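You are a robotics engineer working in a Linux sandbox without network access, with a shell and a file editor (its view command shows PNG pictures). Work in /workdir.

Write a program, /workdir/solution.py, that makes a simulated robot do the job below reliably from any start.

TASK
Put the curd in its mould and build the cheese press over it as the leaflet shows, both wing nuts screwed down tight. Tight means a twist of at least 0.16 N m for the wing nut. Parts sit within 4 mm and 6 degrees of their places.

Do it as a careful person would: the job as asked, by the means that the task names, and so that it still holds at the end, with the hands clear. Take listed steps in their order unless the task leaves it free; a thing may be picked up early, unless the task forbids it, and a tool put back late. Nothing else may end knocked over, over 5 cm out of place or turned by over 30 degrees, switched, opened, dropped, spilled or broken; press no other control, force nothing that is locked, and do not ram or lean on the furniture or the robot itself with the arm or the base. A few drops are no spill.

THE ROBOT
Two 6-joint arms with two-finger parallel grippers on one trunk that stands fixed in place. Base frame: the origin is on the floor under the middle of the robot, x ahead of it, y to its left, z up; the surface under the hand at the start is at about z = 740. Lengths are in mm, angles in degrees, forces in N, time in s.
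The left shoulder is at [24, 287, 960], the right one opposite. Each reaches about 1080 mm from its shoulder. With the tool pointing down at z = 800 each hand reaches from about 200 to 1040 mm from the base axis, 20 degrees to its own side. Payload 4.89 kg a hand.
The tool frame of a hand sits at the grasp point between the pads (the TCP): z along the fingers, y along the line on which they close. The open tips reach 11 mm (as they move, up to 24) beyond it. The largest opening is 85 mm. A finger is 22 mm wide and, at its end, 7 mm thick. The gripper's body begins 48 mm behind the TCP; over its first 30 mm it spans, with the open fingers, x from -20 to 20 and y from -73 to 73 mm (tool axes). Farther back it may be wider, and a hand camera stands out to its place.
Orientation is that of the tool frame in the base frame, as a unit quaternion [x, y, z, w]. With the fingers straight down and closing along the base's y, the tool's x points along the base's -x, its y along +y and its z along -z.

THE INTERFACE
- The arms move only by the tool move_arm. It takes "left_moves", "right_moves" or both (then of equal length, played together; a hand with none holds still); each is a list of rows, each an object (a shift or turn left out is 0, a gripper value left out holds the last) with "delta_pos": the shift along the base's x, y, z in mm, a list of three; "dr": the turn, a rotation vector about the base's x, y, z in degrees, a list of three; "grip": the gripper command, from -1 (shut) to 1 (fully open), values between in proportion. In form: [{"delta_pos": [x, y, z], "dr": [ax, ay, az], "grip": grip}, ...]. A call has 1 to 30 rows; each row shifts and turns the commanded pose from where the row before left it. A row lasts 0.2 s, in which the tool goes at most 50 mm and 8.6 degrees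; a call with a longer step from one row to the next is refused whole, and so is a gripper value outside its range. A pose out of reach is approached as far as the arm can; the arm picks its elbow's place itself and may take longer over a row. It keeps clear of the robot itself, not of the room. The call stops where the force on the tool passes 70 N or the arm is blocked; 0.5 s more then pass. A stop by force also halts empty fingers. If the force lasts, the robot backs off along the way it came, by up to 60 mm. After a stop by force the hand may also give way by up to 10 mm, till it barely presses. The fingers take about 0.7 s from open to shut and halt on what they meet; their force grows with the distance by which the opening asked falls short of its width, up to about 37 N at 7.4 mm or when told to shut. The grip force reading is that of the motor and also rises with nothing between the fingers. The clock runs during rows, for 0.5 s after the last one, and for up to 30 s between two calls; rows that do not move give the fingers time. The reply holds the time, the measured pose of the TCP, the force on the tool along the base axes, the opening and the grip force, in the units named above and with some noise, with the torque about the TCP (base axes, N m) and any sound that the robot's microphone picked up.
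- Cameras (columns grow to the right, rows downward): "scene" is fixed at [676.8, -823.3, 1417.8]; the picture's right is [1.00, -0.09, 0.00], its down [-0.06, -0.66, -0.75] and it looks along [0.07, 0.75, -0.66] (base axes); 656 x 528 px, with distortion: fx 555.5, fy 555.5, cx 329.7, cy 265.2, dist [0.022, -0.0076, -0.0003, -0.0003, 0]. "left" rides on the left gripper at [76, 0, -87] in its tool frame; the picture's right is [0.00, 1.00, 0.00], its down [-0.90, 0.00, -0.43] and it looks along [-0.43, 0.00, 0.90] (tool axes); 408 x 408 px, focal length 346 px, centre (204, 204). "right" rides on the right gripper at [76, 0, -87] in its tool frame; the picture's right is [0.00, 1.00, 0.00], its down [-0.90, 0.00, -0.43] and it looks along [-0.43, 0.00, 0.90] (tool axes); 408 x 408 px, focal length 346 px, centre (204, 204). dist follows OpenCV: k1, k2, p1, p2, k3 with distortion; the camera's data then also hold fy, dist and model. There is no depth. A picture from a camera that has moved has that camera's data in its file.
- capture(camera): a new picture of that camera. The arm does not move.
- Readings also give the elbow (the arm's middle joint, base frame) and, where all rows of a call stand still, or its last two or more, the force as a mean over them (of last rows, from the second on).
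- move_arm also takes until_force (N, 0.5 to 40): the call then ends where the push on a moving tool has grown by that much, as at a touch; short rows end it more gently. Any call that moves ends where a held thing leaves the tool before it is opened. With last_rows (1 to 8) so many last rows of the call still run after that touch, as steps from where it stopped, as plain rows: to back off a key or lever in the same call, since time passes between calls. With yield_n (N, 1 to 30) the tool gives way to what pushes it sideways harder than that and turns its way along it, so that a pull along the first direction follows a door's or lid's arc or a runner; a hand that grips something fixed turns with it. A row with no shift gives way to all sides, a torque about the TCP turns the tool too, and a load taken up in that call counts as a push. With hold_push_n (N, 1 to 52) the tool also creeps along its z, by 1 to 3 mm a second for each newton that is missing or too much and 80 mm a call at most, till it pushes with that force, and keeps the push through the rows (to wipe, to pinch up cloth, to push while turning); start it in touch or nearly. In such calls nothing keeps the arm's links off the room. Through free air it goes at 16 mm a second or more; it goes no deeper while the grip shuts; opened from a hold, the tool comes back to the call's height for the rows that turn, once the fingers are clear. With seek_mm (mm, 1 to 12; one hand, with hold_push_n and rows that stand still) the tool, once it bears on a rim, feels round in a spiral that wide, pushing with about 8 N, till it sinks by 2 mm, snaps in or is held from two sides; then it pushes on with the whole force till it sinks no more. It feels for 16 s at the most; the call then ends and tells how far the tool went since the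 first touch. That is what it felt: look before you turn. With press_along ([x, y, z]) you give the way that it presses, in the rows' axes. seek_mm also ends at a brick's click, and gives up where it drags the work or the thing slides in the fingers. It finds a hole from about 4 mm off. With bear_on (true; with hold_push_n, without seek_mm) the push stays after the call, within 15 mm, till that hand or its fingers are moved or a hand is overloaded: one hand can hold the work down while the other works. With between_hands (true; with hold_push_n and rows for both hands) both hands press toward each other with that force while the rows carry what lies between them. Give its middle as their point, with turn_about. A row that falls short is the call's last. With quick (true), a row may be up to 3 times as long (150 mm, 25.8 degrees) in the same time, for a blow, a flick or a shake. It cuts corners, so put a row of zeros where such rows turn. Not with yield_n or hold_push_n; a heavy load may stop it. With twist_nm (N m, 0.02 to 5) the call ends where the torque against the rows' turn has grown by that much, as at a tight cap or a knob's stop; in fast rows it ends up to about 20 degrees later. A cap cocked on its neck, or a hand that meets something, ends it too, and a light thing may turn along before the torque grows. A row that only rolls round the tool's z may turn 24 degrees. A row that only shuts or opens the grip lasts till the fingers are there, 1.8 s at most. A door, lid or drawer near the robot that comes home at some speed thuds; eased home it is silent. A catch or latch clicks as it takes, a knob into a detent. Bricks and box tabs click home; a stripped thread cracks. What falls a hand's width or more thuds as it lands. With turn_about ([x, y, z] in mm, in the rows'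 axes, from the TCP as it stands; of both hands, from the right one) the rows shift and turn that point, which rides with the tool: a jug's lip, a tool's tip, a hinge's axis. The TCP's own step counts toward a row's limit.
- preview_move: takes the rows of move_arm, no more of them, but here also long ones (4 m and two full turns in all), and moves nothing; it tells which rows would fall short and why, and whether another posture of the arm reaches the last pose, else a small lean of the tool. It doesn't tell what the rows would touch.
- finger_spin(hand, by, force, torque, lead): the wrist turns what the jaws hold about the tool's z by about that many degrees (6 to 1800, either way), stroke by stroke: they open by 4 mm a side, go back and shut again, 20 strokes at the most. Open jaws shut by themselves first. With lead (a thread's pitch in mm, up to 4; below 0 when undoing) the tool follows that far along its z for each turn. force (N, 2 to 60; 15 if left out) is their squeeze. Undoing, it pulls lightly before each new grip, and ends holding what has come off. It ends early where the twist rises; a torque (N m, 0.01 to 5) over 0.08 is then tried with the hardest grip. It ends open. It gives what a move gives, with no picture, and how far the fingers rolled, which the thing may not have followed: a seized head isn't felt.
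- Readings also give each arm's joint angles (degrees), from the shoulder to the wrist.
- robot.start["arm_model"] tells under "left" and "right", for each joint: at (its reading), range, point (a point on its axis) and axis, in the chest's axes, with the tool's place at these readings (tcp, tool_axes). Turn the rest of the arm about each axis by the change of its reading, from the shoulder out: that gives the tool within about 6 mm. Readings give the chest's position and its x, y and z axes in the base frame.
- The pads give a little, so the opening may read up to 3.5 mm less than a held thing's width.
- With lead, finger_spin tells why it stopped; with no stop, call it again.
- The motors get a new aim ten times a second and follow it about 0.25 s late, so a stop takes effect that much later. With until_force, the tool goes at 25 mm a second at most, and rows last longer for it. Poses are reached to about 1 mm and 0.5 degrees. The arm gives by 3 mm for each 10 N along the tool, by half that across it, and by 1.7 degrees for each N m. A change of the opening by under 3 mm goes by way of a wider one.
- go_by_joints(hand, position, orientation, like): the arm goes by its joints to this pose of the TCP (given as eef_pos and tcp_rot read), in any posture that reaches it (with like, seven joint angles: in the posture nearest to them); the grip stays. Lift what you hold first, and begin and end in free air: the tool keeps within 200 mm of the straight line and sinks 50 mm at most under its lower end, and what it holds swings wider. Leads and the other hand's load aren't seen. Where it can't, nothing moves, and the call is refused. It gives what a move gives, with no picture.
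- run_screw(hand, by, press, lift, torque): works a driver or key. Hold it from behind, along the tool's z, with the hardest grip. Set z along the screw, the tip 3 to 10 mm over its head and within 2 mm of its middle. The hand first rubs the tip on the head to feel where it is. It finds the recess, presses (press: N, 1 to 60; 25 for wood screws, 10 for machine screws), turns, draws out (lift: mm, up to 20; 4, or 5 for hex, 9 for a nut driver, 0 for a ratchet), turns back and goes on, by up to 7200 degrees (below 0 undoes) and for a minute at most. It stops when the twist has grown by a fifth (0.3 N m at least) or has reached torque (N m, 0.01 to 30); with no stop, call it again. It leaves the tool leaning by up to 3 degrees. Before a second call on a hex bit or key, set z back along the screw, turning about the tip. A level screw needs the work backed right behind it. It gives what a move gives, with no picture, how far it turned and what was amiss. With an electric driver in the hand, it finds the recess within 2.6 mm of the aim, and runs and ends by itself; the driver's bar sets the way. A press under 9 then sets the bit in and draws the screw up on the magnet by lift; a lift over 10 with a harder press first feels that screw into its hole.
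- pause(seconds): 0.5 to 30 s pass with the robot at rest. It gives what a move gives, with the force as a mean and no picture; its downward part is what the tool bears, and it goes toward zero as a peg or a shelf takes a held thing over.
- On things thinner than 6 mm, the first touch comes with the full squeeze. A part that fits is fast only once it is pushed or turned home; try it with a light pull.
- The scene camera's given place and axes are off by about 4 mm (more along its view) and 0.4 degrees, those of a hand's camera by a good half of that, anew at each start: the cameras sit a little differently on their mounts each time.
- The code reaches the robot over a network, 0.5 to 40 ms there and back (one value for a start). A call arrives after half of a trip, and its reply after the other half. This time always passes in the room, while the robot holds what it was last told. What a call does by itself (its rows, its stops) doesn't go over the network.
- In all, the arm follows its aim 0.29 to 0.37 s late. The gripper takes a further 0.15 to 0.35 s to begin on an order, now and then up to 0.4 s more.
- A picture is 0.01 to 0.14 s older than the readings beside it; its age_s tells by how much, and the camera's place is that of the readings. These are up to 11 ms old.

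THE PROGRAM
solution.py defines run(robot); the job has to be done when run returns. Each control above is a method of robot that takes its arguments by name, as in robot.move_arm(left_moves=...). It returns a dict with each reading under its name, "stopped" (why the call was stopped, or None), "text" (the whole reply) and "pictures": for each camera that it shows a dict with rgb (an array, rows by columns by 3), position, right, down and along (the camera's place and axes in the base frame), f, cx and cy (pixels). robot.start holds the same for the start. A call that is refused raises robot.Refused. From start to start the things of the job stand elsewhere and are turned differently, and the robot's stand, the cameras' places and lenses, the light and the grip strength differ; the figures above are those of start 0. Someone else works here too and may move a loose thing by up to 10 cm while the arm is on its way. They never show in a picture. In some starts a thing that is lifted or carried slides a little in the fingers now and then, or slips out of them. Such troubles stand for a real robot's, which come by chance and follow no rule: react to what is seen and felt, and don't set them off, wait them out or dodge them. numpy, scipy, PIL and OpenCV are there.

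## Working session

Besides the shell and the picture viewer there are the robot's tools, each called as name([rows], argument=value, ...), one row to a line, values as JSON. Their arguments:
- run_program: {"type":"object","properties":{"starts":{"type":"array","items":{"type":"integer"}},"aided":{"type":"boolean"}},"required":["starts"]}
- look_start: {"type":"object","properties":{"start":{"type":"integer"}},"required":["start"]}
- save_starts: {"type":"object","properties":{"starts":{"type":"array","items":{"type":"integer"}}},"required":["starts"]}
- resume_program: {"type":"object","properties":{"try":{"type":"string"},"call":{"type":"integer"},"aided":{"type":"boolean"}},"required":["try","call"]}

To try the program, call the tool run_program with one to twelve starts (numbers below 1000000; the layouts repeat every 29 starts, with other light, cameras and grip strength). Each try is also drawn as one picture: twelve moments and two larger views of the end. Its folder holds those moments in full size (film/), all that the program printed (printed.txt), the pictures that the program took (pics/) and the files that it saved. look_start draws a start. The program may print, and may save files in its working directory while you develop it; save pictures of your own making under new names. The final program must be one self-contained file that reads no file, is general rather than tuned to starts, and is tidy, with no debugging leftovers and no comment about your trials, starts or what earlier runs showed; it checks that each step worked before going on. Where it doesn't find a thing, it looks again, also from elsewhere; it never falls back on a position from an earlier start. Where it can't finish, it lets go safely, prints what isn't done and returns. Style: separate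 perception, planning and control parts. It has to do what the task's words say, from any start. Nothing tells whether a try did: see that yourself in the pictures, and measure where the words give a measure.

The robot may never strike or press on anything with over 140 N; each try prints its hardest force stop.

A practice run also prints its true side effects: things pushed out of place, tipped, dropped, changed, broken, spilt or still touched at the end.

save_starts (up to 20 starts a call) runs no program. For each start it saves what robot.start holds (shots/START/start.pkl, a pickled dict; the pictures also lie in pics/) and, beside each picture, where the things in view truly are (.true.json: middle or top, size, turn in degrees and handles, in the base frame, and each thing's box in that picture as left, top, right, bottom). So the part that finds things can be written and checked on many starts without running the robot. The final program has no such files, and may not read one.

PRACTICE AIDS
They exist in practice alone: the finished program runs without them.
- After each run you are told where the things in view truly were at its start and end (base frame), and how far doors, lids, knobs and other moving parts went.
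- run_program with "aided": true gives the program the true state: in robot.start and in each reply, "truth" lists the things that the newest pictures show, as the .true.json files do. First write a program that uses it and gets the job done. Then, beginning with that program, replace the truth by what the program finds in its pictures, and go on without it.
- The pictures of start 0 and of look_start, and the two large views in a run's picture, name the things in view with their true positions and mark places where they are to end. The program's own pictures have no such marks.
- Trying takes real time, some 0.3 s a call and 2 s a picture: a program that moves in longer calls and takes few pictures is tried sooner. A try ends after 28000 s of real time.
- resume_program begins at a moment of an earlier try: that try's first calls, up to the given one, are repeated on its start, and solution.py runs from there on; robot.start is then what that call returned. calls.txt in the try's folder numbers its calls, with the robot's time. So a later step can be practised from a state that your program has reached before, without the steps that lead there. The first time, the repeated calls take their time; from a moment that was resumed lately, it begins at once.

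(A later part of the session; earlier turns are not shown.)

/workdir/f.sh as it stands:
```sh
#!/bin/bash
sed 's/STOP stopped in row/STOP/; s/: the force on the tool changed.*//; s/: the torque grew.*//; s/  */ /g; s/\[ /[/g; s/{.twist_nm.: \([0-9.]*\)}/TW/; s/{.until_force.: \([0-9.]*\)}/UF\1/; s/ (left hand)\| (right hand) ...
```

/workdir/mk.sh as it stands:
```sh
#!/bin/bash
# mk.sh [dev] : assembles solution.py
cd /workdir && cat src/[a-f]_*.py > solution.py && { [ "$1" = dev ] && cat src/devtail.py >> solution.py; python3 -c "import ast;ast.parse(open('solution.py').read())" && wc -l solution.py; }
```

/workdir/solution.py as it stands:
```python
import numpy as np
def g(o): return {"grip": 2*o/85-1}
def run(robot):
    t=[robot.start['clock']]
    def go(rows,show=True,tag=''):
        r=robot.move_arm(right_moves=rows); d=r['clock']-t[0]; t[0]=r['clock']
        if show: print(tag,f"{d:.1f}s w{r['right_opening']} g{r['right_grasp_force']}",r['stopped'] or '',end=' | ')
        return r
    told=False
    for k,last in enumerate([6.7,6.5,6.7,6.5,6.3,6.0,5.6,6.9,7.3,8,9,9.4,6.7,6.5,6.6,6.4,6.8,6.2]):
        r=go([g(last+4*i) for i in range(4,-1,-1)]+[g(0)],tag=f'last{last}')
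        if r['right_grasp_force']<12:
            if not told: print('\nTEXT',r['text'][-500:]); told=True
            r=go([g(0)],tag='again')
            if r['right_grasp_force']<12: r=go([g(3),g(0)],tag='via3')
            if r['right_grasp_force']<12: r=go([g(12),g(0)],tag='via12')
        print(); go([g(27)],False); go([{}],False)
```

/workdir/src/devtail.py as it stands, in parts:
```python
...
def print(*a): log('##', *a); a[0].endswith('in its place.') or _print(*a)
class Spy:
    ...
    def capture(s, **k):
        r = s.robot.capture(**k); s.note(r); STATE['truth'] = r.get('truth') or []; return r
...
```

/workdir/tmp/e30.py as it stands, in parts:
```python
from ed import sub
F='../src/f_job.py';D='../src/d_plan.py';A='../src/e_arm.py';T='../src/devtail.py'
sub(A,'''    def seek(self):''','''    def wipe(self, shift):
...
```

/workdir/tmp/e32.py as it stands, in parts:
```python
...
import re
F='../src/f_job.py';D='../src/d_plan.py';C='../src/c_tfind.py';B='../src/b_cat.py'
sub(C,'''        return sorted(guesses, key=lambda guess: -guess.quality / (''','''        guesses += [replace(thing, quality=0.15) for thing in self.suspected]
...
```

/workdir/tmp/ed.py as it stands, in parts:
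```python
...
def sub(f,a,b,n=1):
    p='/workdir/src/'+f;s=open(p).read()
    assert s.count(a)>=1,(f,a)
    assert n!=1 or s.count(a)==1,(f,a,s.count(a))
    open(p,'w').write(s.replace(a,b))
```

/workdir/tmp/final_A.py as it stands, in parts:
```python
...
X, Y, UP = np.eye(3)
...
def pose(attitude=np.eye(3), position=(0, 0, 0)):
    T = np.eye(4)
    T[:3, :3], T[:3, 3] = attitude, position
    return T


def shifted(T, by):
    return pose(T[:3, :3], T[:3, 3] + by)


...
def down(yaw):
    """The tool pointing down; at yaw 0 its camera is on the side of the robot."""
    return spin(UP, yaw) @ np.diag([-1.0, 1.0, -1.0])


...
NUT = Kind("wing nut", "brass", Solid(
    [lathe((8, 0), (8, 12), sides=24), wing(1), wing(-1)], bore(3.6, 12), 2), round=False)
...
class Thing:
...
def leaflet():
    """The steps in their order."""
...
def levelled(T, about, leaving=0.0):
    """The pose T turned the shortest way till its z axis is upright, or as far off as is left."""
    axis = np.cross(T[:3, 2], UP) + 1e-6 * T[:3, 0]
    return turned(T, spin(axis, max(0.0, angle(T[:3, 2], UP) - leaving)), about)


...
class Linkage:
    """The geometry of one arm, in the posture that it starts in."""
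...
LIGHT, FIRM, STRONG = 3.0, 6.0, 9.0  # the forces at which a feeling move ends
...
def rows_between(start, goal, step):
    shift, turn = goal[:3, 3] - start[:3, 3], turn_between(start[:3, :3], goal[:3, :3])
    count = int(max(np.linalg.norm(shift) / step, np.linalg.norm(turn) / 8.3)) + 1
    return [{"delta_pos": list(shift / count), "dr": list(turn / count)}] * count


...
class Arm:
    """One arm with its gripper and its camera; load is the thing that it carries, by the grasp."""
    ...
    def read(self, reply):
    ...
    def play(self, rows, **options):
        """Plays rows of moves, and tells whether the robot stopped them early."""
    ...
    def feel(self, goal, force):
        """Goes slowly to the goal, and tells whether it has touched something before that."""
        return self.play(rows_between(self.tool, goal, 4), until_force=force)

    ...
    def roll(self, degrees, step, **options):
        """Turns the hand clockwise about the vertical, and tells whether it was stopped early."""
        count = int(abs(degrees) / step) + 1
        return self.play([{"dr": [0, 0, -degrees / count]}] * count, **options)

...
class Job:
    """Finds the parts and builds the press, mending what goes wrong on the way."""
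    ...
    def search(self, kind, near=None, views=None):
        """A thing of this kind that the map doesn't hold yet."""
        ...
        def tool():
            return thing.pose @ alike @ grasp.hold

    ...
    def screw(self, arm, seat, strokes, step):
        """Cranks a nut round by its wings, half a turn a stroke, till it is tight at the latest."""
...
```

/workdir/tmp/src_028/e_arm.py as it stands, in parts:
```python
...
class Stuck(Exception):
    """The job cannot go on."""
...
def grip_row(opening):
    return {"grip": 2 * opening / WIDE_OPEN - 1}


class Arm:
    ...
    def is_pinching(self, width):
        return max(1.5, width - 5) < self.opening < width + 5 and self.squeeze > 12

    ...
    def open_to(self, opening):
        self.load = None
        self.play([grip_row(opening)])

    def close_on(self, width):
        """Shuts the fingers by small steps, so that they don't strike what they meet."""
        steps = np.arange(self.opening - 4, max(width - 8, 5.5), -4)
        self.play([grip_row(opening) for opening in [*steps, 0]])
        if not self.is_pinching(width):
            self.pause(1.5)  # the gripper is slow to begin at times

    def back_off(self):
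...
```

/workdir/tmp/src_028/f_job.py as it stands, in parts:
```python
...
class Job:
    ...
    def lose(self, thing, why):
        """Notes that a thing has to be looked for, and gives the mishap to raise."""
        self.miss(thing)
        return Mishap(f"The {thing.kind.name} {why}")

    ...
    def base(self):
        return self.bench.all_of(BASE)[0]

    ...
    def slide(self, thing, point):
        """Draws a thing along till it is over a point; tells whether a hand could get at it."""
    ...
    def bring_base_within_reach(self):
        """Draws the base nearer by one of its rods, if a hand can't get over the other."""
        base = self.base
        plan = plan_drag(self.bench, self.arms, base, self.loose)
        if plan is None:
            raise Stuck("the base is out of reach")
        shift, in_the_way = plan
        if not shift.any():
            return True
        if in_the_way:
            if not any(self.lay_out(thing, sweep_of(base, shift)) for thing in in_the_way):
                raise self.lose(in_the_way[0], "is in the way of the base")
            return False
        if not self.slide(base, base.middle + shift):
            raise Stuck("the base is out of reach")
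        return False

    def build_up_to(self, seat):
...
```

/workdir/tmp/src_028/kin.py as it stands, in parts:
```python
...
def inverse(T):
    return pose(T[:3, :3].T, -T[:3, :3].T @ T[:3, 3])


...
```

```bash
cd /workdir; sed -n '455,600p' runs/030_start5021/calls.txt | awk '{printf "%s:%s%s ",$1,$2,substr($4,1,1)}'; echo; n=$(grep -n "> start_nut" runs/031_start5021/log.txt | tail -1 | cut -d: -f1); sed -n "$((n-10)),$((n+22))p" runs/031_start5021/log.txt | ./f.sh 200
```

```text
455:796.7p 456:797.6m 457:798.9m 458:800.4m 459:801.5p 460:801.5c 461:808.1m 462:815.0m 463:816.1p 464:816.1c 465:817.1m 466:818.0m 467:820.9m 468:822.0p 469:822.0c 470:823.0m 471:825.3m 472:826.8m 473:833.0m 474:834.0p 475:834.1c 476:836.1m 477:837.0m 478:837.9m 479:838.9m 480:840.1m 481:841.6p 482:843.5m 483:845.4m 484:847.4m 485:848.3m 486:849.4m 487:850.9p 488:851.8m 489:853.6m 490:855.9m 491:856.8m 492:858.3m 493:862.0m 494:863.5m 495:866.3m 496:867.8m 497:871.5m 498:873.0m 499:875.8m 500:876.7m 501:877.6m 502:878.5m 503:879.4m 504:880.3m 505:881.7m 506:885.4m 507:886.9m 508:889.6m 509:890.5m 510:892.1m 511:895.8m 512:897.3m 513:900.0m 514:900.9m 515:902.5m 516:906.2m 517:907.7m 518:910.4m 519:911.3m 520:912.9m 521:916.6m 522:918.1m 523:919.6m 524:926.5m 525:930.8m 526:937.1m 527:938.1p 528:938.2c 529:939.1m 530:942.1m 531:943.1p 532:943.1c 533:944.1m 534:946.4m 535:948.0m 536:953.5m 537:954.5p 538:954.5c 539:956.4m 540:957.3m 541:958.2m 542:959.1m 543:960.0m 544:961.0m 545:961.9m 546:962.8m 547:964.0m 548:965.5p 549:967.4m 550:969.3m 551:971.2m 552:972.2m 553:973.3m 554:974.9p 555:975.8m 556:977.3m 557:979.6m 558:980.5m 559:981.5m 560:982.8m 561:986.5m 562:988.0m 563:990.7m 564:991.6m 565:993.2m 566:996.9m 567:998.4m 568:1001.1m 569:1002.0m 570:1003.0m 571:1004.5m 572:1008.2m 573:1009.7m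 574:1012.4m 575:1013.4m 576:1014.3m 577:1015.8m 578:1019.5m 579:1021.0m 580:1023.8m 581:1024.7m 582:1026.2m 583:1029.9m 584:1031.4m 585:1034.2m 586:1035.2m 587:1036.7m 588:1040.4m 589:1041.9m 590:1043.5m 591:1049.2m 592:1050.2p 593:1050.3c 594:1051.2m 595:1054.2m 596:1055.1m 597:1056.0m 598:1056.9m 599:1057.8m 600:1059.2m 
 898.9 c510 r n23 d[-178.1 426.6 226.9] a148.1 -> [721.2 123.7 1007.5] F[-0.1 -0.1 -0.1] M[0.02, 0.01, -0.01] w16.0 g29.9 
 899.9 c512 look v084 [721.2 123.5 1007.8] F[1. 0. -0.9] M[0.0, 0.0, 0.02]
 899.9 c512 refit_held wing nut q0.87 [721.4 123.5 993.6] z982.6 tilt0.2 yaw174.2 | err[0.4 0.5 0.6] foot982.0 tilt0 yaw-6.0
 899.9 c512 refit base q0.83 [729.2 45.4 852.5] z740.0 tilt0.0 yaw94.0 | err[1.2 0.4 2.5] foot740.0 tilt0 yaw-86.0
 902.0 c513 r n6 d[2.3 -1.4 -20.6] a0.3 UF3.0 -> [724.2 122.2 986.7] F[-0.2 -0.6 -1. ] M[-0.01, -0.02, -0.02] w16.0 g29.3 
 903.2 c514 r n1 d[-0.5 -0. 0.3] a0.2 -> [725. 123.1 986.3] F[0.2 -0.5 -0.7] M[0.01, -0.03, 0.03] w16.0 g29.6 
 904.1 c515 r n1 d[-1.1 -0.7 0.6] a0.2 -> [723.7 121.3 988.1] F[-0.1 0.4 -0.4] M[-0.01, -0.01, 0.0] w16.0 g29.8 
 905.0 c516 r n1 d[-0.2 0.6 -0.6] a0.2 -> [722.9 122. 986.7] F[0.1 0.7 -0.2] M[0.03, -0.01, 0.01] w16.0 g29.5 
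 906.1 c517 r n1 d[0.4 0.1 0.3] a0.2 -> [723.7 121.9 986.6] F[-0.1 -0.4 0.7] M[0.01, 0.01, 0.02] w16.0 g29.4 
 907.0 c518 r n1 d[-0.2 0.2 0.4] a0.2 -> [723.7 122.1 987.6] F[0. 0.2 -1.1] M[0.0, 0.0, 0.02] w16.0 g29.9 
 907.0 c518 > start_nut wing nut
 908.3 c519 r n3 d[0. 0. -8.4] UF3.0 -> [722.7 122.8 983. ] F[0.1 -0.5 1. ] M[0.0, 0.02, -0.03] w16.0 g30.3 STOP 3
 911.8 c521 r n6 d[0. 0. 0.] a90.0 {'hold_push_n': 4} -> [722.8 123. 982.7] F[-0.3 -0.4 3.5] M[-0.01, 0.06, 0.01] w16.0 g29.7 
 913.7 c522 r n6 d[0. 0. 0.] a90.0 {'hold_push_n': 4} -> [722.6 123. 982.6] F[0.3 -0.7 3.7] M[-0.01, 0.04, 0.04] w16.0 g29.9 
 915.6 c523 r n6 d[0. 0. 0.] a90.0 {'hold_push_n': 4} -> [722.5 123. 982.3] F[-1.9 -2.6 3.7] M[-0.06, 0.07, 0.01] w16.0 g29.5 
 916.5 c524 r n1 d[0. 0. 2.] -> [722.5 123. 982.3] F[-1.5 -2.8 0.6] M[-0.03, 0.09, 0.03] w16.0 g29.8 
 917.6 c525 r n2 d[0. 0. 5.] UF3.0 -> [722.5 123. 982.3] F[-1.2 -3.4 -0.6] M[-0.05, 0.1, -0.01] w16.0 g30.1 STOP 2
 920.1 c527 r n1 d[0. -0.3 0. ] a0.4 -> [722.5 123.3 982.3] F[-0.5 -4.5 -0.1] M[-0.11, 0.1, 0.0] w16.0 g29.4 
 920.1 c527 > screw wing nut 
 921.6 c528 r n1 d[0. 0. 0.] -> [722.3 124.1 982. ] F[0.1 0.1 0.4] M[-0.01, -0.01, 0.01] w53.9 g0.0 
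 923.9 c529 r n8 d[0. 0. 0.] a179.9 -> [722.8 123. 981.9] F[-0.5 0.7 -0.1] M[0.01, -0.02, 0.01] w53.9 g0.0 
 924.9 c530 r n1 d[-0.2 0.3 1.5] a0.3 -> [721.2 122.8 983. ] F[-0.2 -0.7 0. ] M[-0.01, 0.01, 0.03] w53.9 g0.1 
 925.8 c531 r n1 d[0.9 0.4 0.8] a0.1 -> [723.4 123.3 984.1] F[0.6 0.3 1.2] M[-0.04, 0.02, 0.0] w53.9 g0.0 
 926.7 c532 r n1 d[-0.6 0.1 0. ] a0.1 -> [722.4 123.9 984.2] F[0. -1.1 -0.1] M[-0.03, 0.01, 0.0] w53.9 g0.0 
 928.2 c533 r n1 d[0. 0. 0.] -> [722.3 124. 984.3] F[-0.9 -0.5 0.1] M[0.01, 0.03, 0.02] w20.8 g0.1 
 931.9 c534 r n15 d[0. 0. 0.] a219.6 TW -> [722.7 124.2 984.2] F[0.8 0.9 0.1] M[0.0, -0.02, 0.02] w21.8 g0.8 
 933.4 c535 r n1 d[0. 0. 0.] -> [722.7 124.2 984.2] F[0.5 -0.1 -0.1] M[-0.02, 0.03, 0.01] w54.3 g0.0 
 936.3 c536 r n10 d[0. 0. 0.] a217.0 -> [722.6 124.4 983.5] F[0.4 0.6 -0.3] M[0.01, -0.01, -0.01] w54.3 g0.1 
 937.2 c537 r n1 d[-0. -0.7 -0. ] a0.2 -> [722.2 123.5 983.7] F[0. 0.4 0.9] M[0.01, 0.0, 0.03] w54.3 g0.0 
 938.7 c538 r n1 d[0. 0. 0.] -> [722.2 123.5 983.7] F[0.1 -0.6 0.3] M[0.03, -0.01, -0.03] w21.6 g0.1 
 942.4 c539 r n15 d[0. 0. 0.] a217.0 TW -> [722.7 123.4 984.5] F[0.7 -0.3 -0.3] M[-0.01, -0.02, 0.06] w21.5 g1.1 
 943.9 c540 r n1 d[0. 0. 0.] -> [722.7 123.4 984.5] F[0.5 0.3 -0.5] M[-0.01, -0.02, -0.02] w54.6 g0.0 
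 946.6 c541 r n10 d[0. 0. 0.] a217.0 -> [723.4 123.9 983.5] F[0.1 0.9 -0.5] M[0.01, 0.0, 0.01] w54.6 g0.0 
```

```bash
cd /workdir && cp tmp/final_A.py solution.py && cat >> solution.py <<'E'

np.set_printoptions(precision=1, suppress=True)
def run(robot):
    class R:
        start = robot.start; Refused = robot.Refused
        pause = staticmethod(robot.pause); capture = staticmethod(robot.capture)
        def move_arm(s, **k):
            r = robot.move_arm(**k); rows = k['right_moves']
            a = sum(np.array(w.get('dr', [0, 0, 0.])) for w in rows)[2]
            print(f"n{len(rows)} a{a:.0f}", np.array(r['right_eef_pos']), 'F', np.array(r['right_wrist_force']), r['right_opening'], tell() if abs(a) > 5 or len(rows) < 3 else '')
            return r
    def tell():
        T = {u['name']: u for u in robot.capture(camera='right').get('truth') or []}
        return ' '.join(f"{n[-5:]}{[round(x) for x in T[n]['centre'][:2]]}t{T[n]['tilt']}" for n in ('press base', 'whey pan', 'cheese mould', 'blue pusher') if n in T)
    arm = Arm.__new__(Arm); arm.robot, arm.side, arm.load, arm.grasp = R(), 'right', None, None
    arm.link = Linkage(np.array([24., -287, 960])); arm.read(robot.start)
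    print(arm.tool[:3, 3], tell())
    for _ in range(3): arm.roll(90, 16, hold_push_n=4)
    on_rod = arm.tool
    arm.play(rows_between(on_rod, shifted(on_rod, 2 * UP), 4)); arm.feel(shifted(arm.tool, 5 * UP), LIGHT)
    arm.play(rows_between(arm.tool, on_rod, 4))
    job = Job.__new__(Job); job.tight = []
    seat = leaflet()[-1]; nutpose = arm.tool @ inverse(pose(down(0), (0, 0, 24.5)))
    seat.part = Thing(NUT, levelled(nutpose, nutpose[:3, 3]))
    job.screw(arm, seat, 3, 15)
E
```

```text
(no output)
```

resume_program(try="030_start5021", call=548, aided=true)

```text
start 5021: the program ran to its end; ended at 1011 s after 48 calls; force stops 0; side effects: none; picture: runs/033_start5021/film.png
truly, at the start (base frame, mm): press base middle [728.0, 45.0, 850.0], turned -86.0 degrees; whey pan middle [796.0, 425.0, 751.0], turned -164.0 degrees; cheese mould middle [632.0, 232.0, 777.0], turned -126.0 degrees; wrapped curd middle [889.0, 81.0, 767.0], turned 53.0 degrees; follower disc middle [604.0, 508.0, 756.0], turned 142.0 degrees; blue pusher middle [691.0, 384.0, 758.0], turned -95.0 degrees; press bar middle [775.0, -212.0, 748.0], turned -115.0 degrees; thick washer middle [569.0, -199.0, 760.0], turned -101.0 degrees; press bar middle [804.0, -387.0, 748.0], turned 161.0 degrees; press spring middle [617.0, 122.0, 754.0], turned 145.0 degrees; thick washer middle [620.0, -209.0, 760.0], turned -101.0 degrees; wing nut middle [900.0, -304.0, 751.0], turned -154.0 degrees; wing nut middle [744.0, -265.0, 767.0], turned -47.0 degrees; peg board middle [594.0, -204.0, 752.0], turned -101.0 degrees; curd saucer middle [820.0, 260.0, 748.0], turned -90.0 degrees
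truly, at the end (base frame, mm): press base middle [728.0, 45.0, 850.0], turned -86.0 degrees; whey pan middle [729.0, 44.0, 785.0], turned 133.0 degrees; cheese mould middle [727.0, 42.0, 815.0], turned -141.0 degrees; wrapped curd middle [726.0, 42.0, 809.0], turned 33.0 degrees; follower disc middle [728.0, 43.0, 852.0], turned 104.0 degrees; blue pusher middle [727.0, 44.0, 866.0], turned -137.0 degrees; press bar middle [728.0, 45.0, 936.0], turned -86.0 degrees; thick washer middle [734.0, -34.0, 946.0], turned -114.0 degrees; press bar middle [729.0, 45.0, 892.0], turned -86.0 degrees; press spring middle [734.0, -33.0, 914.0], turned 140.0 degrees; thick washer middle [723.0, 122.0, 946.0], turned -126.0 degrees; wing nut middle [723.0, 123.0, 966.0], turned -109.0 degrees; wing nut middle [734.0, -33.0, 964.0], turned -153.0 degrees; curd saucer middle [820.0, 260.0, 748.0], turned -90.0 degrees; leaflet middle [1079.0, 108.0, 873.0], turned -92.0 degrees
9  base[728, 45]t0 y pan[729, 44]t0 mould[727, 42]t0 usher[727, 44]t0
n1 a0 [722.8 123.  981.8] F [-2.4  5.5  0.1] 14.9  base[728, 45]t0 y pan[729, 44]t0 mould[727, 42]t0 usher[727, 44]t0
n2 a0 [722.8 123.  981.9] F [ 0.6  3.7 -1. ] 14.9  base[728, 45]t0 y pan[729, 44]t0 mould[727, 42]t0 usher[727, 44]t0
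n1 a0 [722.9 122.7 982.1] F [-1.9  4.4 -1.9] 14.9  base[728, 45]t0 y pan[729, 44]t0 mould[727, 42]t0 usher[727, 44]t0
n1 a0 [722.8 123.1 981.8] F [ 0.2 -0.4  0.8] 53.8  base[728, 45]t0 y pan[729, 44]t0 mould[727, 42]t0 usher[727, 44]t0
n8 a180 [723.7 121.  982.6] F [ 1.4 -0.6 -0.6] 53.8  base[728, 45]t0 y pan[729, 44]t0 mould[727, 42]t0 usher[727, 44]t0
n1 a-0 [723.5 122.5 983.7] F [ 0.5 -0.1  0.1] 53.8  base[728, 45]t0 y pan[729, 44]t0 mould[727, 42]t0 usher[727, 44]t0
n1 a-0 [722.7 123.1 984.9] F [ 0.  -0.4  0.6] 53.8  base[728, 45]t0 y pan[729, 44]t0 mould[727, 42]t0 usher[727, 44]t0
n1 a0 [722.8 123.1 984.9] F [-0.3 -0.6  0. ] 21.3  base[728, 45]t0 y pan[729, 44]t0 mould[727, 42]t0 usher[727, 44]t0
n16 a-229 [721.7 122.1 985.3] F [ 1.6 -1.9  0.2] 21.6  base[728, 45]t0 y pan[729, 44]t0 mould[727, 42]t0 usher[727, 44]t0
n1 a0 [721.7 122.1 985.3] F [-0.6 -0.7  0.2] 54.2  base[728, 45]t0 y pan[729, 44]t0 mould[727, 42]t0 usher[727, 44]t0
n10 a217 [721.6 122.2 985.2] F [-0.3 -0.4 -0.6] 54.2  base[728, 45]t0 y pan[729, 44]t0 mould[727, 42]t0 usher[727, 44]t0
n1 a0 [722.7 122.7 982.9] F [0.5 0.6 0.4] 54.2  base[728, 45]t0 y pan[729, 44]t0 mould[727, 42]t0 usher[727, 44]t0
n1 a0 [722.6 122.7 982.9] F [-0.1 -0.5  0.4] 21.5  base[728, 45]t0 y pan[729, 44]t0 mould[727, 42]t0 usher[727, 44]t0
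n15 a-217 [723.  123.2 984. ] F [ 0.7 -0.4 -0.8] 22.1  base[728, 45]t0 y pan[729, 44]t0 mould[727, 42]t0 usher[727, 44]t0
n1 a0 [723.  123.2 983.9] F [ 0.   0.1 -0.7] 53.5  base[728, 45]t0 y pan[729, 44]t0 mould[727, 42]t0 usher[727, 44]t0
n10 a217 [723.1 123.6 983.7] F [0.  0.8 0.1] 53.5  base[728, 45]t0 y pan[729, 44]t0 mould[727, 42]t0 usher[727, 44]t0
n1 a0 [722.5 122.9 983.8] F [ 0.2 -0.1 -0.2] 53.5  base[728, 45]t0 y pan[729, 44]t0 mould[727, 42]t0 usher[727, 44]t0
n1 a0 [722.5 122.9 983.9] F [-0.4 -0.4  0.3] 21.0  base[728, 45]t0 y pan[729, 44]t0 mould[727, 42]t0 usher[727, 44]t0
n15 a-218 [722.9 122.7 984.3] F [-1.1  0.7 -0.6] 21.1  base[728, 45]t0 y pan[729, 44]t0 mould[727, 42]t0 usher[727, 44]t0
n1 a0 [722.2 121.9 984.4] F [-0.2  0.   0.3] 54.1  base[728, 45]t0 y pan[729, 44]t0 mould[727, 42]t0 usher[727, 44]t0
n4 a0 [ 723.   122.8 1027.9] F [ 0.3 -0.5 -0.5] 54.1
```

```bash
cd /workdir; head -5 runs/033_start5021/printed.txt; cat > tmp/sn.py <<'E'
import glob,re,numpy as np
rows=[]
for f in sorted(glob.glob('/workdir/runs/0[123]*_start*/log.txt')):
    if int(f.split('/')[-2][:3])<18: continue
    L=open(f).read().split('\n')
    for i,l in enumerate(L):
        if '> start_nut' in l:
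            F=[];P=[]
            for k in L[i+1:i+6]:
                m=re.search(r"a90.0 \{'hold_push_n': 4\} -> \[(.*?)\] F\[(.*?)\].* w([\d.]+)",k)
                if m: F.append(np.hypot(*map(float,m.group(2).split()[:2]))); P.append(float(m.group(3)))
            if len(F)==3: rows.append(F+P[:1])
rows=np.array(rows); print(len(rows)); print('side force pct 50/75/90/97/100',np.percentile(rows[:,:3],[50,75,90,97,100],axis=0).T.round(1)); print('opening',np.percentile(rows[:,3],[0,5,25,50,100]))
print(rows[rows[:,3]<15.3])
E
python3 tmp/sn.py
```

```text
[723.3 120.9 985.2]  base[728, 45]t0 y pan[728, 44]t0 mould[727, 42]t0 usher[727, 44]t0
n6 a-90 [722.6 122.1 982.6] F [-2.5  0.9  3.7] 14.9  base[728, 45]t0 y pan[729, 44]t0 mould[727, 42]t0 usher[727, 44]t0
n6 a-90 [722.2 122.6 982.2] F [-1.8  3.9  2.6] 14.9  base[728, 45]t0 y pan[729, 44]t0 mould[727, 42]t0 usher[727, 44]t0
n6 a-90 [722.7 123.  981.8] F [-1.2  2.9  2.3] 14.9  base[728, 45]t0 y pan[729, 44]t0 mould[727, 42]t0 usher[727, 44]t0
n1 a0 [722.8 123.  981.8] F [-2.4  5.5  0.1] 14.9  base[728, 45]t0 y pan[729, 44]t0 mould[727, 42]t0 usher[727, 44]t0
135
side force pct 50/75/90/97/100 [[3.4 4.7 6.  7.3 9.7]
 [3.5 5.1 6.8 8.6 9.1]
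 [3.2 4.  5.3 6.8 7.7]]
opening [14.3  15.47 15.9  16.   16.3 ]
[[ 3.54682957  4.92544414  2.23606798 14.9       ]
 [ 6.06052803  6.00749532  1.80277564 14.7       ]
 [ 3.27566787  5.24690385  2.28473193 15.        ]
 [ 9.67987603  8.7595662   7.3006849  14.3       ]
 [ 7.87718224  9.1241438   6.81542368 14.8       ]
 [ 4.17731971  3.54682957  2.47588368 14.9       ]]
```

```bash
cd /workdir/tmp && cat > e35.py <<'E'
from ed import sub
sub('e_arm.py','''        if not self.is_pinching(width):
            self.pause(1.5)  # the gripper is slow to begin at times
''','''        if not self.is_pinching(width):  # the gripper may be late, or halt short of its force
            self.play([grip_row(4), grip_row(0)])
            self.pause(1)
''')
sub('f_job.py','''        if not self.slide(base, base.middle + shift):
            raise Stuck("the base is out of reach")
''','''        if not self.slide(base, base.middle + shift):
            self.bench.failed_grasps.clear()
            raise self.lose(base, "offers no rod to draw it by")
''')
E
cat ed.py; python3 e35.py; cd ..; diff -r src tmp/src_028 | grep -v pycache | cut -c1-130; ./mk.sh && cat >> solution.py <<'E'

def run(robot):
    arm = Arm.__new__(Arm); arm.robot, arm.side, arm.load, arm.grasp = robot, 'right', None, None
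    arm.read(robot.start)
    arm.play([grip_row(6.7 + 4 * i) for i in range(4, -1, -1)] + [grip_row(0)]); print('plain', arm.opening, arm.squeeze)
    arm.play([grip_row(4), grip_row(0)]); arm.pause(1); print('renewed', arm.opening, arm.squeeze)
    for k in range(30):
        arm.open_to(26.3 + 0.025 * k); arm.pause(); arm.close_on(8); print(arm.opening, arm.squeeze, end=' | ')
E
```

```text
import re,sys
def sub(f,a,b,n=1):
    p='/workdir/src/'+f;s=open(p).read()
    assert s.count(a)>=1,(f,a)
    assert n!=1 or s.count(a)==1,(f,a,s.count(a))
    open(p,'w').write(s.replace(a,b))
diff -r src/devtail.py tmp/src_028/devtail.py
8c8
< _print = print; DROP = 0.0; NEAR = 0.0; DICE = None
---
> _print = print; DROP = 0.0; NEAR = 0.7; DICE = None
diff -r src/e_arm.py tmp/src_028/e_arm.py
101,103c101,102
<         if not self.is_pinching(width):  # the gripper may be late, or halt short of its force
<             self.play([grip_row(4), grip_row(0)])
<             self.pause(1)
---
>         if not self.is_pinching(width):
>             self.pause(1.5)  # the gripper is slow to begin at times
diff -r src/f_job.py tmp/src_028/f_job.py
394,395c394
<             self.bench.failed_grasps.clear()
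<             raise self.lose(base, "offers no rod to draw it by")
---
>             raise Stuck("the base is out of reach")
2258 solution.py
```

resume_program(try="031_start5023", call=149)

```text
start 5023: the program ran to its end; ended at 492 s after 103 calls; force stops 0; side effects: press base is still touched; picture: runs/034_start5023/film.png
truly, at the start (base frame, mm): press base middle [811.0, -53.0, 850.0], turned -119.0 degrees; cheese mould middle [631.0, 119.0, 777.0], turned 129.0 degrees; wrapped curd middle [637.0, -148.0, 767.0], turned -85.0 degrees; follower disc middle [734.0, 199.0, 756.0], turned 162.0 degrees; blue pusher middle [857.0, 388.0, 758.0], turned 158.0 degrees; press bar middle [880.0, -323.0, 748.0], turned 124.0 degrees; press spring middle [676.0, 32.0, 754.0], turned 85.0 degrees; thick washer middle [701.0, -307.0, 760.0], turned -88.0 degrees; press bar middle [763.0, -507.0, 748.0], turned 32.0 degrees; press spring middle [646.0, -242.0, 754.0], turned -14.0 degrees; thick washer middle [753.0, -305.0, 760.0], turned -88.0 degrees; wing nut middle [880.0, -342.0, 767.0], turned 83.0 degrees; wing nut middle [945.0, -365.0, 751.0], turned 144.0 degrees; peg board middle [727.0, -306.0, 752.0], turned -88.0 degrees; curd saucer middle [870.0, 160.0, 748.0], turned -90.0 degrees
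truly, at the end (base frame, mm): press base middle [800.0, -68.0, 850.0], turned -136.0 degrees; whey pan middle [733.0, 431.0, 751.0], turned -30.0 degrees; cheese mould middle [631.0, 119.0, 777.0], turned 129.0 degrees; wrapped curd middle [857.0, -589.0, 767.0], turned -126.0 degrees; follower disc middle [734.0, 199.0, 756.0], turned 162.0 degrees; blue pusher middle [857.0, 388.0, 758.0], turned 158.0 degrees; press bar middle [880.0, -323.0, 748.0], turned 124.0 degrees; press spring middle [676.0, 32.0, 754.0], turned 85.0 degrees; thick washer middle [701.0, -307.0, 760.0], turned -88.0 degrees; press bar middle [763.0, -507.0, 748.0], turned 32.0 degrees; press spring middle [646.0, -242.0, 754.0], turned -14.0 degrees; thick washer middle [753.0, -305.0, 760.0], turned -88.0 degrees; wing nut middle [880.0, -342.0, 767.0], turned 83.0 degrees; wing nut middle [945.0, -365.0, 751.0], turned 144.0 degrees; peg board middle [727.0, -306.0, 752.0], turned -88.0 degrees; curd saucer middle [870.0, 160.0, 748.0], turned -90.0 degrees
plain 7.5 3.6
renewed 7.5 23.8
7.5 24.4 | 7.4 24.1 | 7.5 24.2 | 7.8 23.7 | 7.7 23.9 | 7.7 19.1 | 7.5 23.7 | 7.5 23.4 | 7.5 23.5 | 7.7 24.2 | 7.6 24.5 | 7.8 23.9 | 7.5 20.0 | 7.6 24.2 | 7.5 23.4 | 7.6 24.1 | 7.8 23.7 | 7.7 19.2 | 7.9 23.9 | 7.6 23.7 | 7.7 24.1 | 7.6 23.0 | 7.7 24.0 | 7.3 23.9 | 7.4 23.6 | 7.7 24.1 | 7.5 23.8 | 7.5 24.1 | 7.8 19.5 | 7.2 24.1 |
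```

```bash
cd /workdir && ./mk.sh && cp solution.py tmp/final_B.py && cp -r src tmp/src_B && awk 'length>100' solution.py | wc -l && tail -9 solution.py
```

```text
2258 solution.py
0


def run(robot):
    job = Job(robot)
    try:
        job.do()
    except (Mishap, Stuck, robot.Refused) as reason:
        print(f"The job has to stop: {reason}.")
    job.finish()
```

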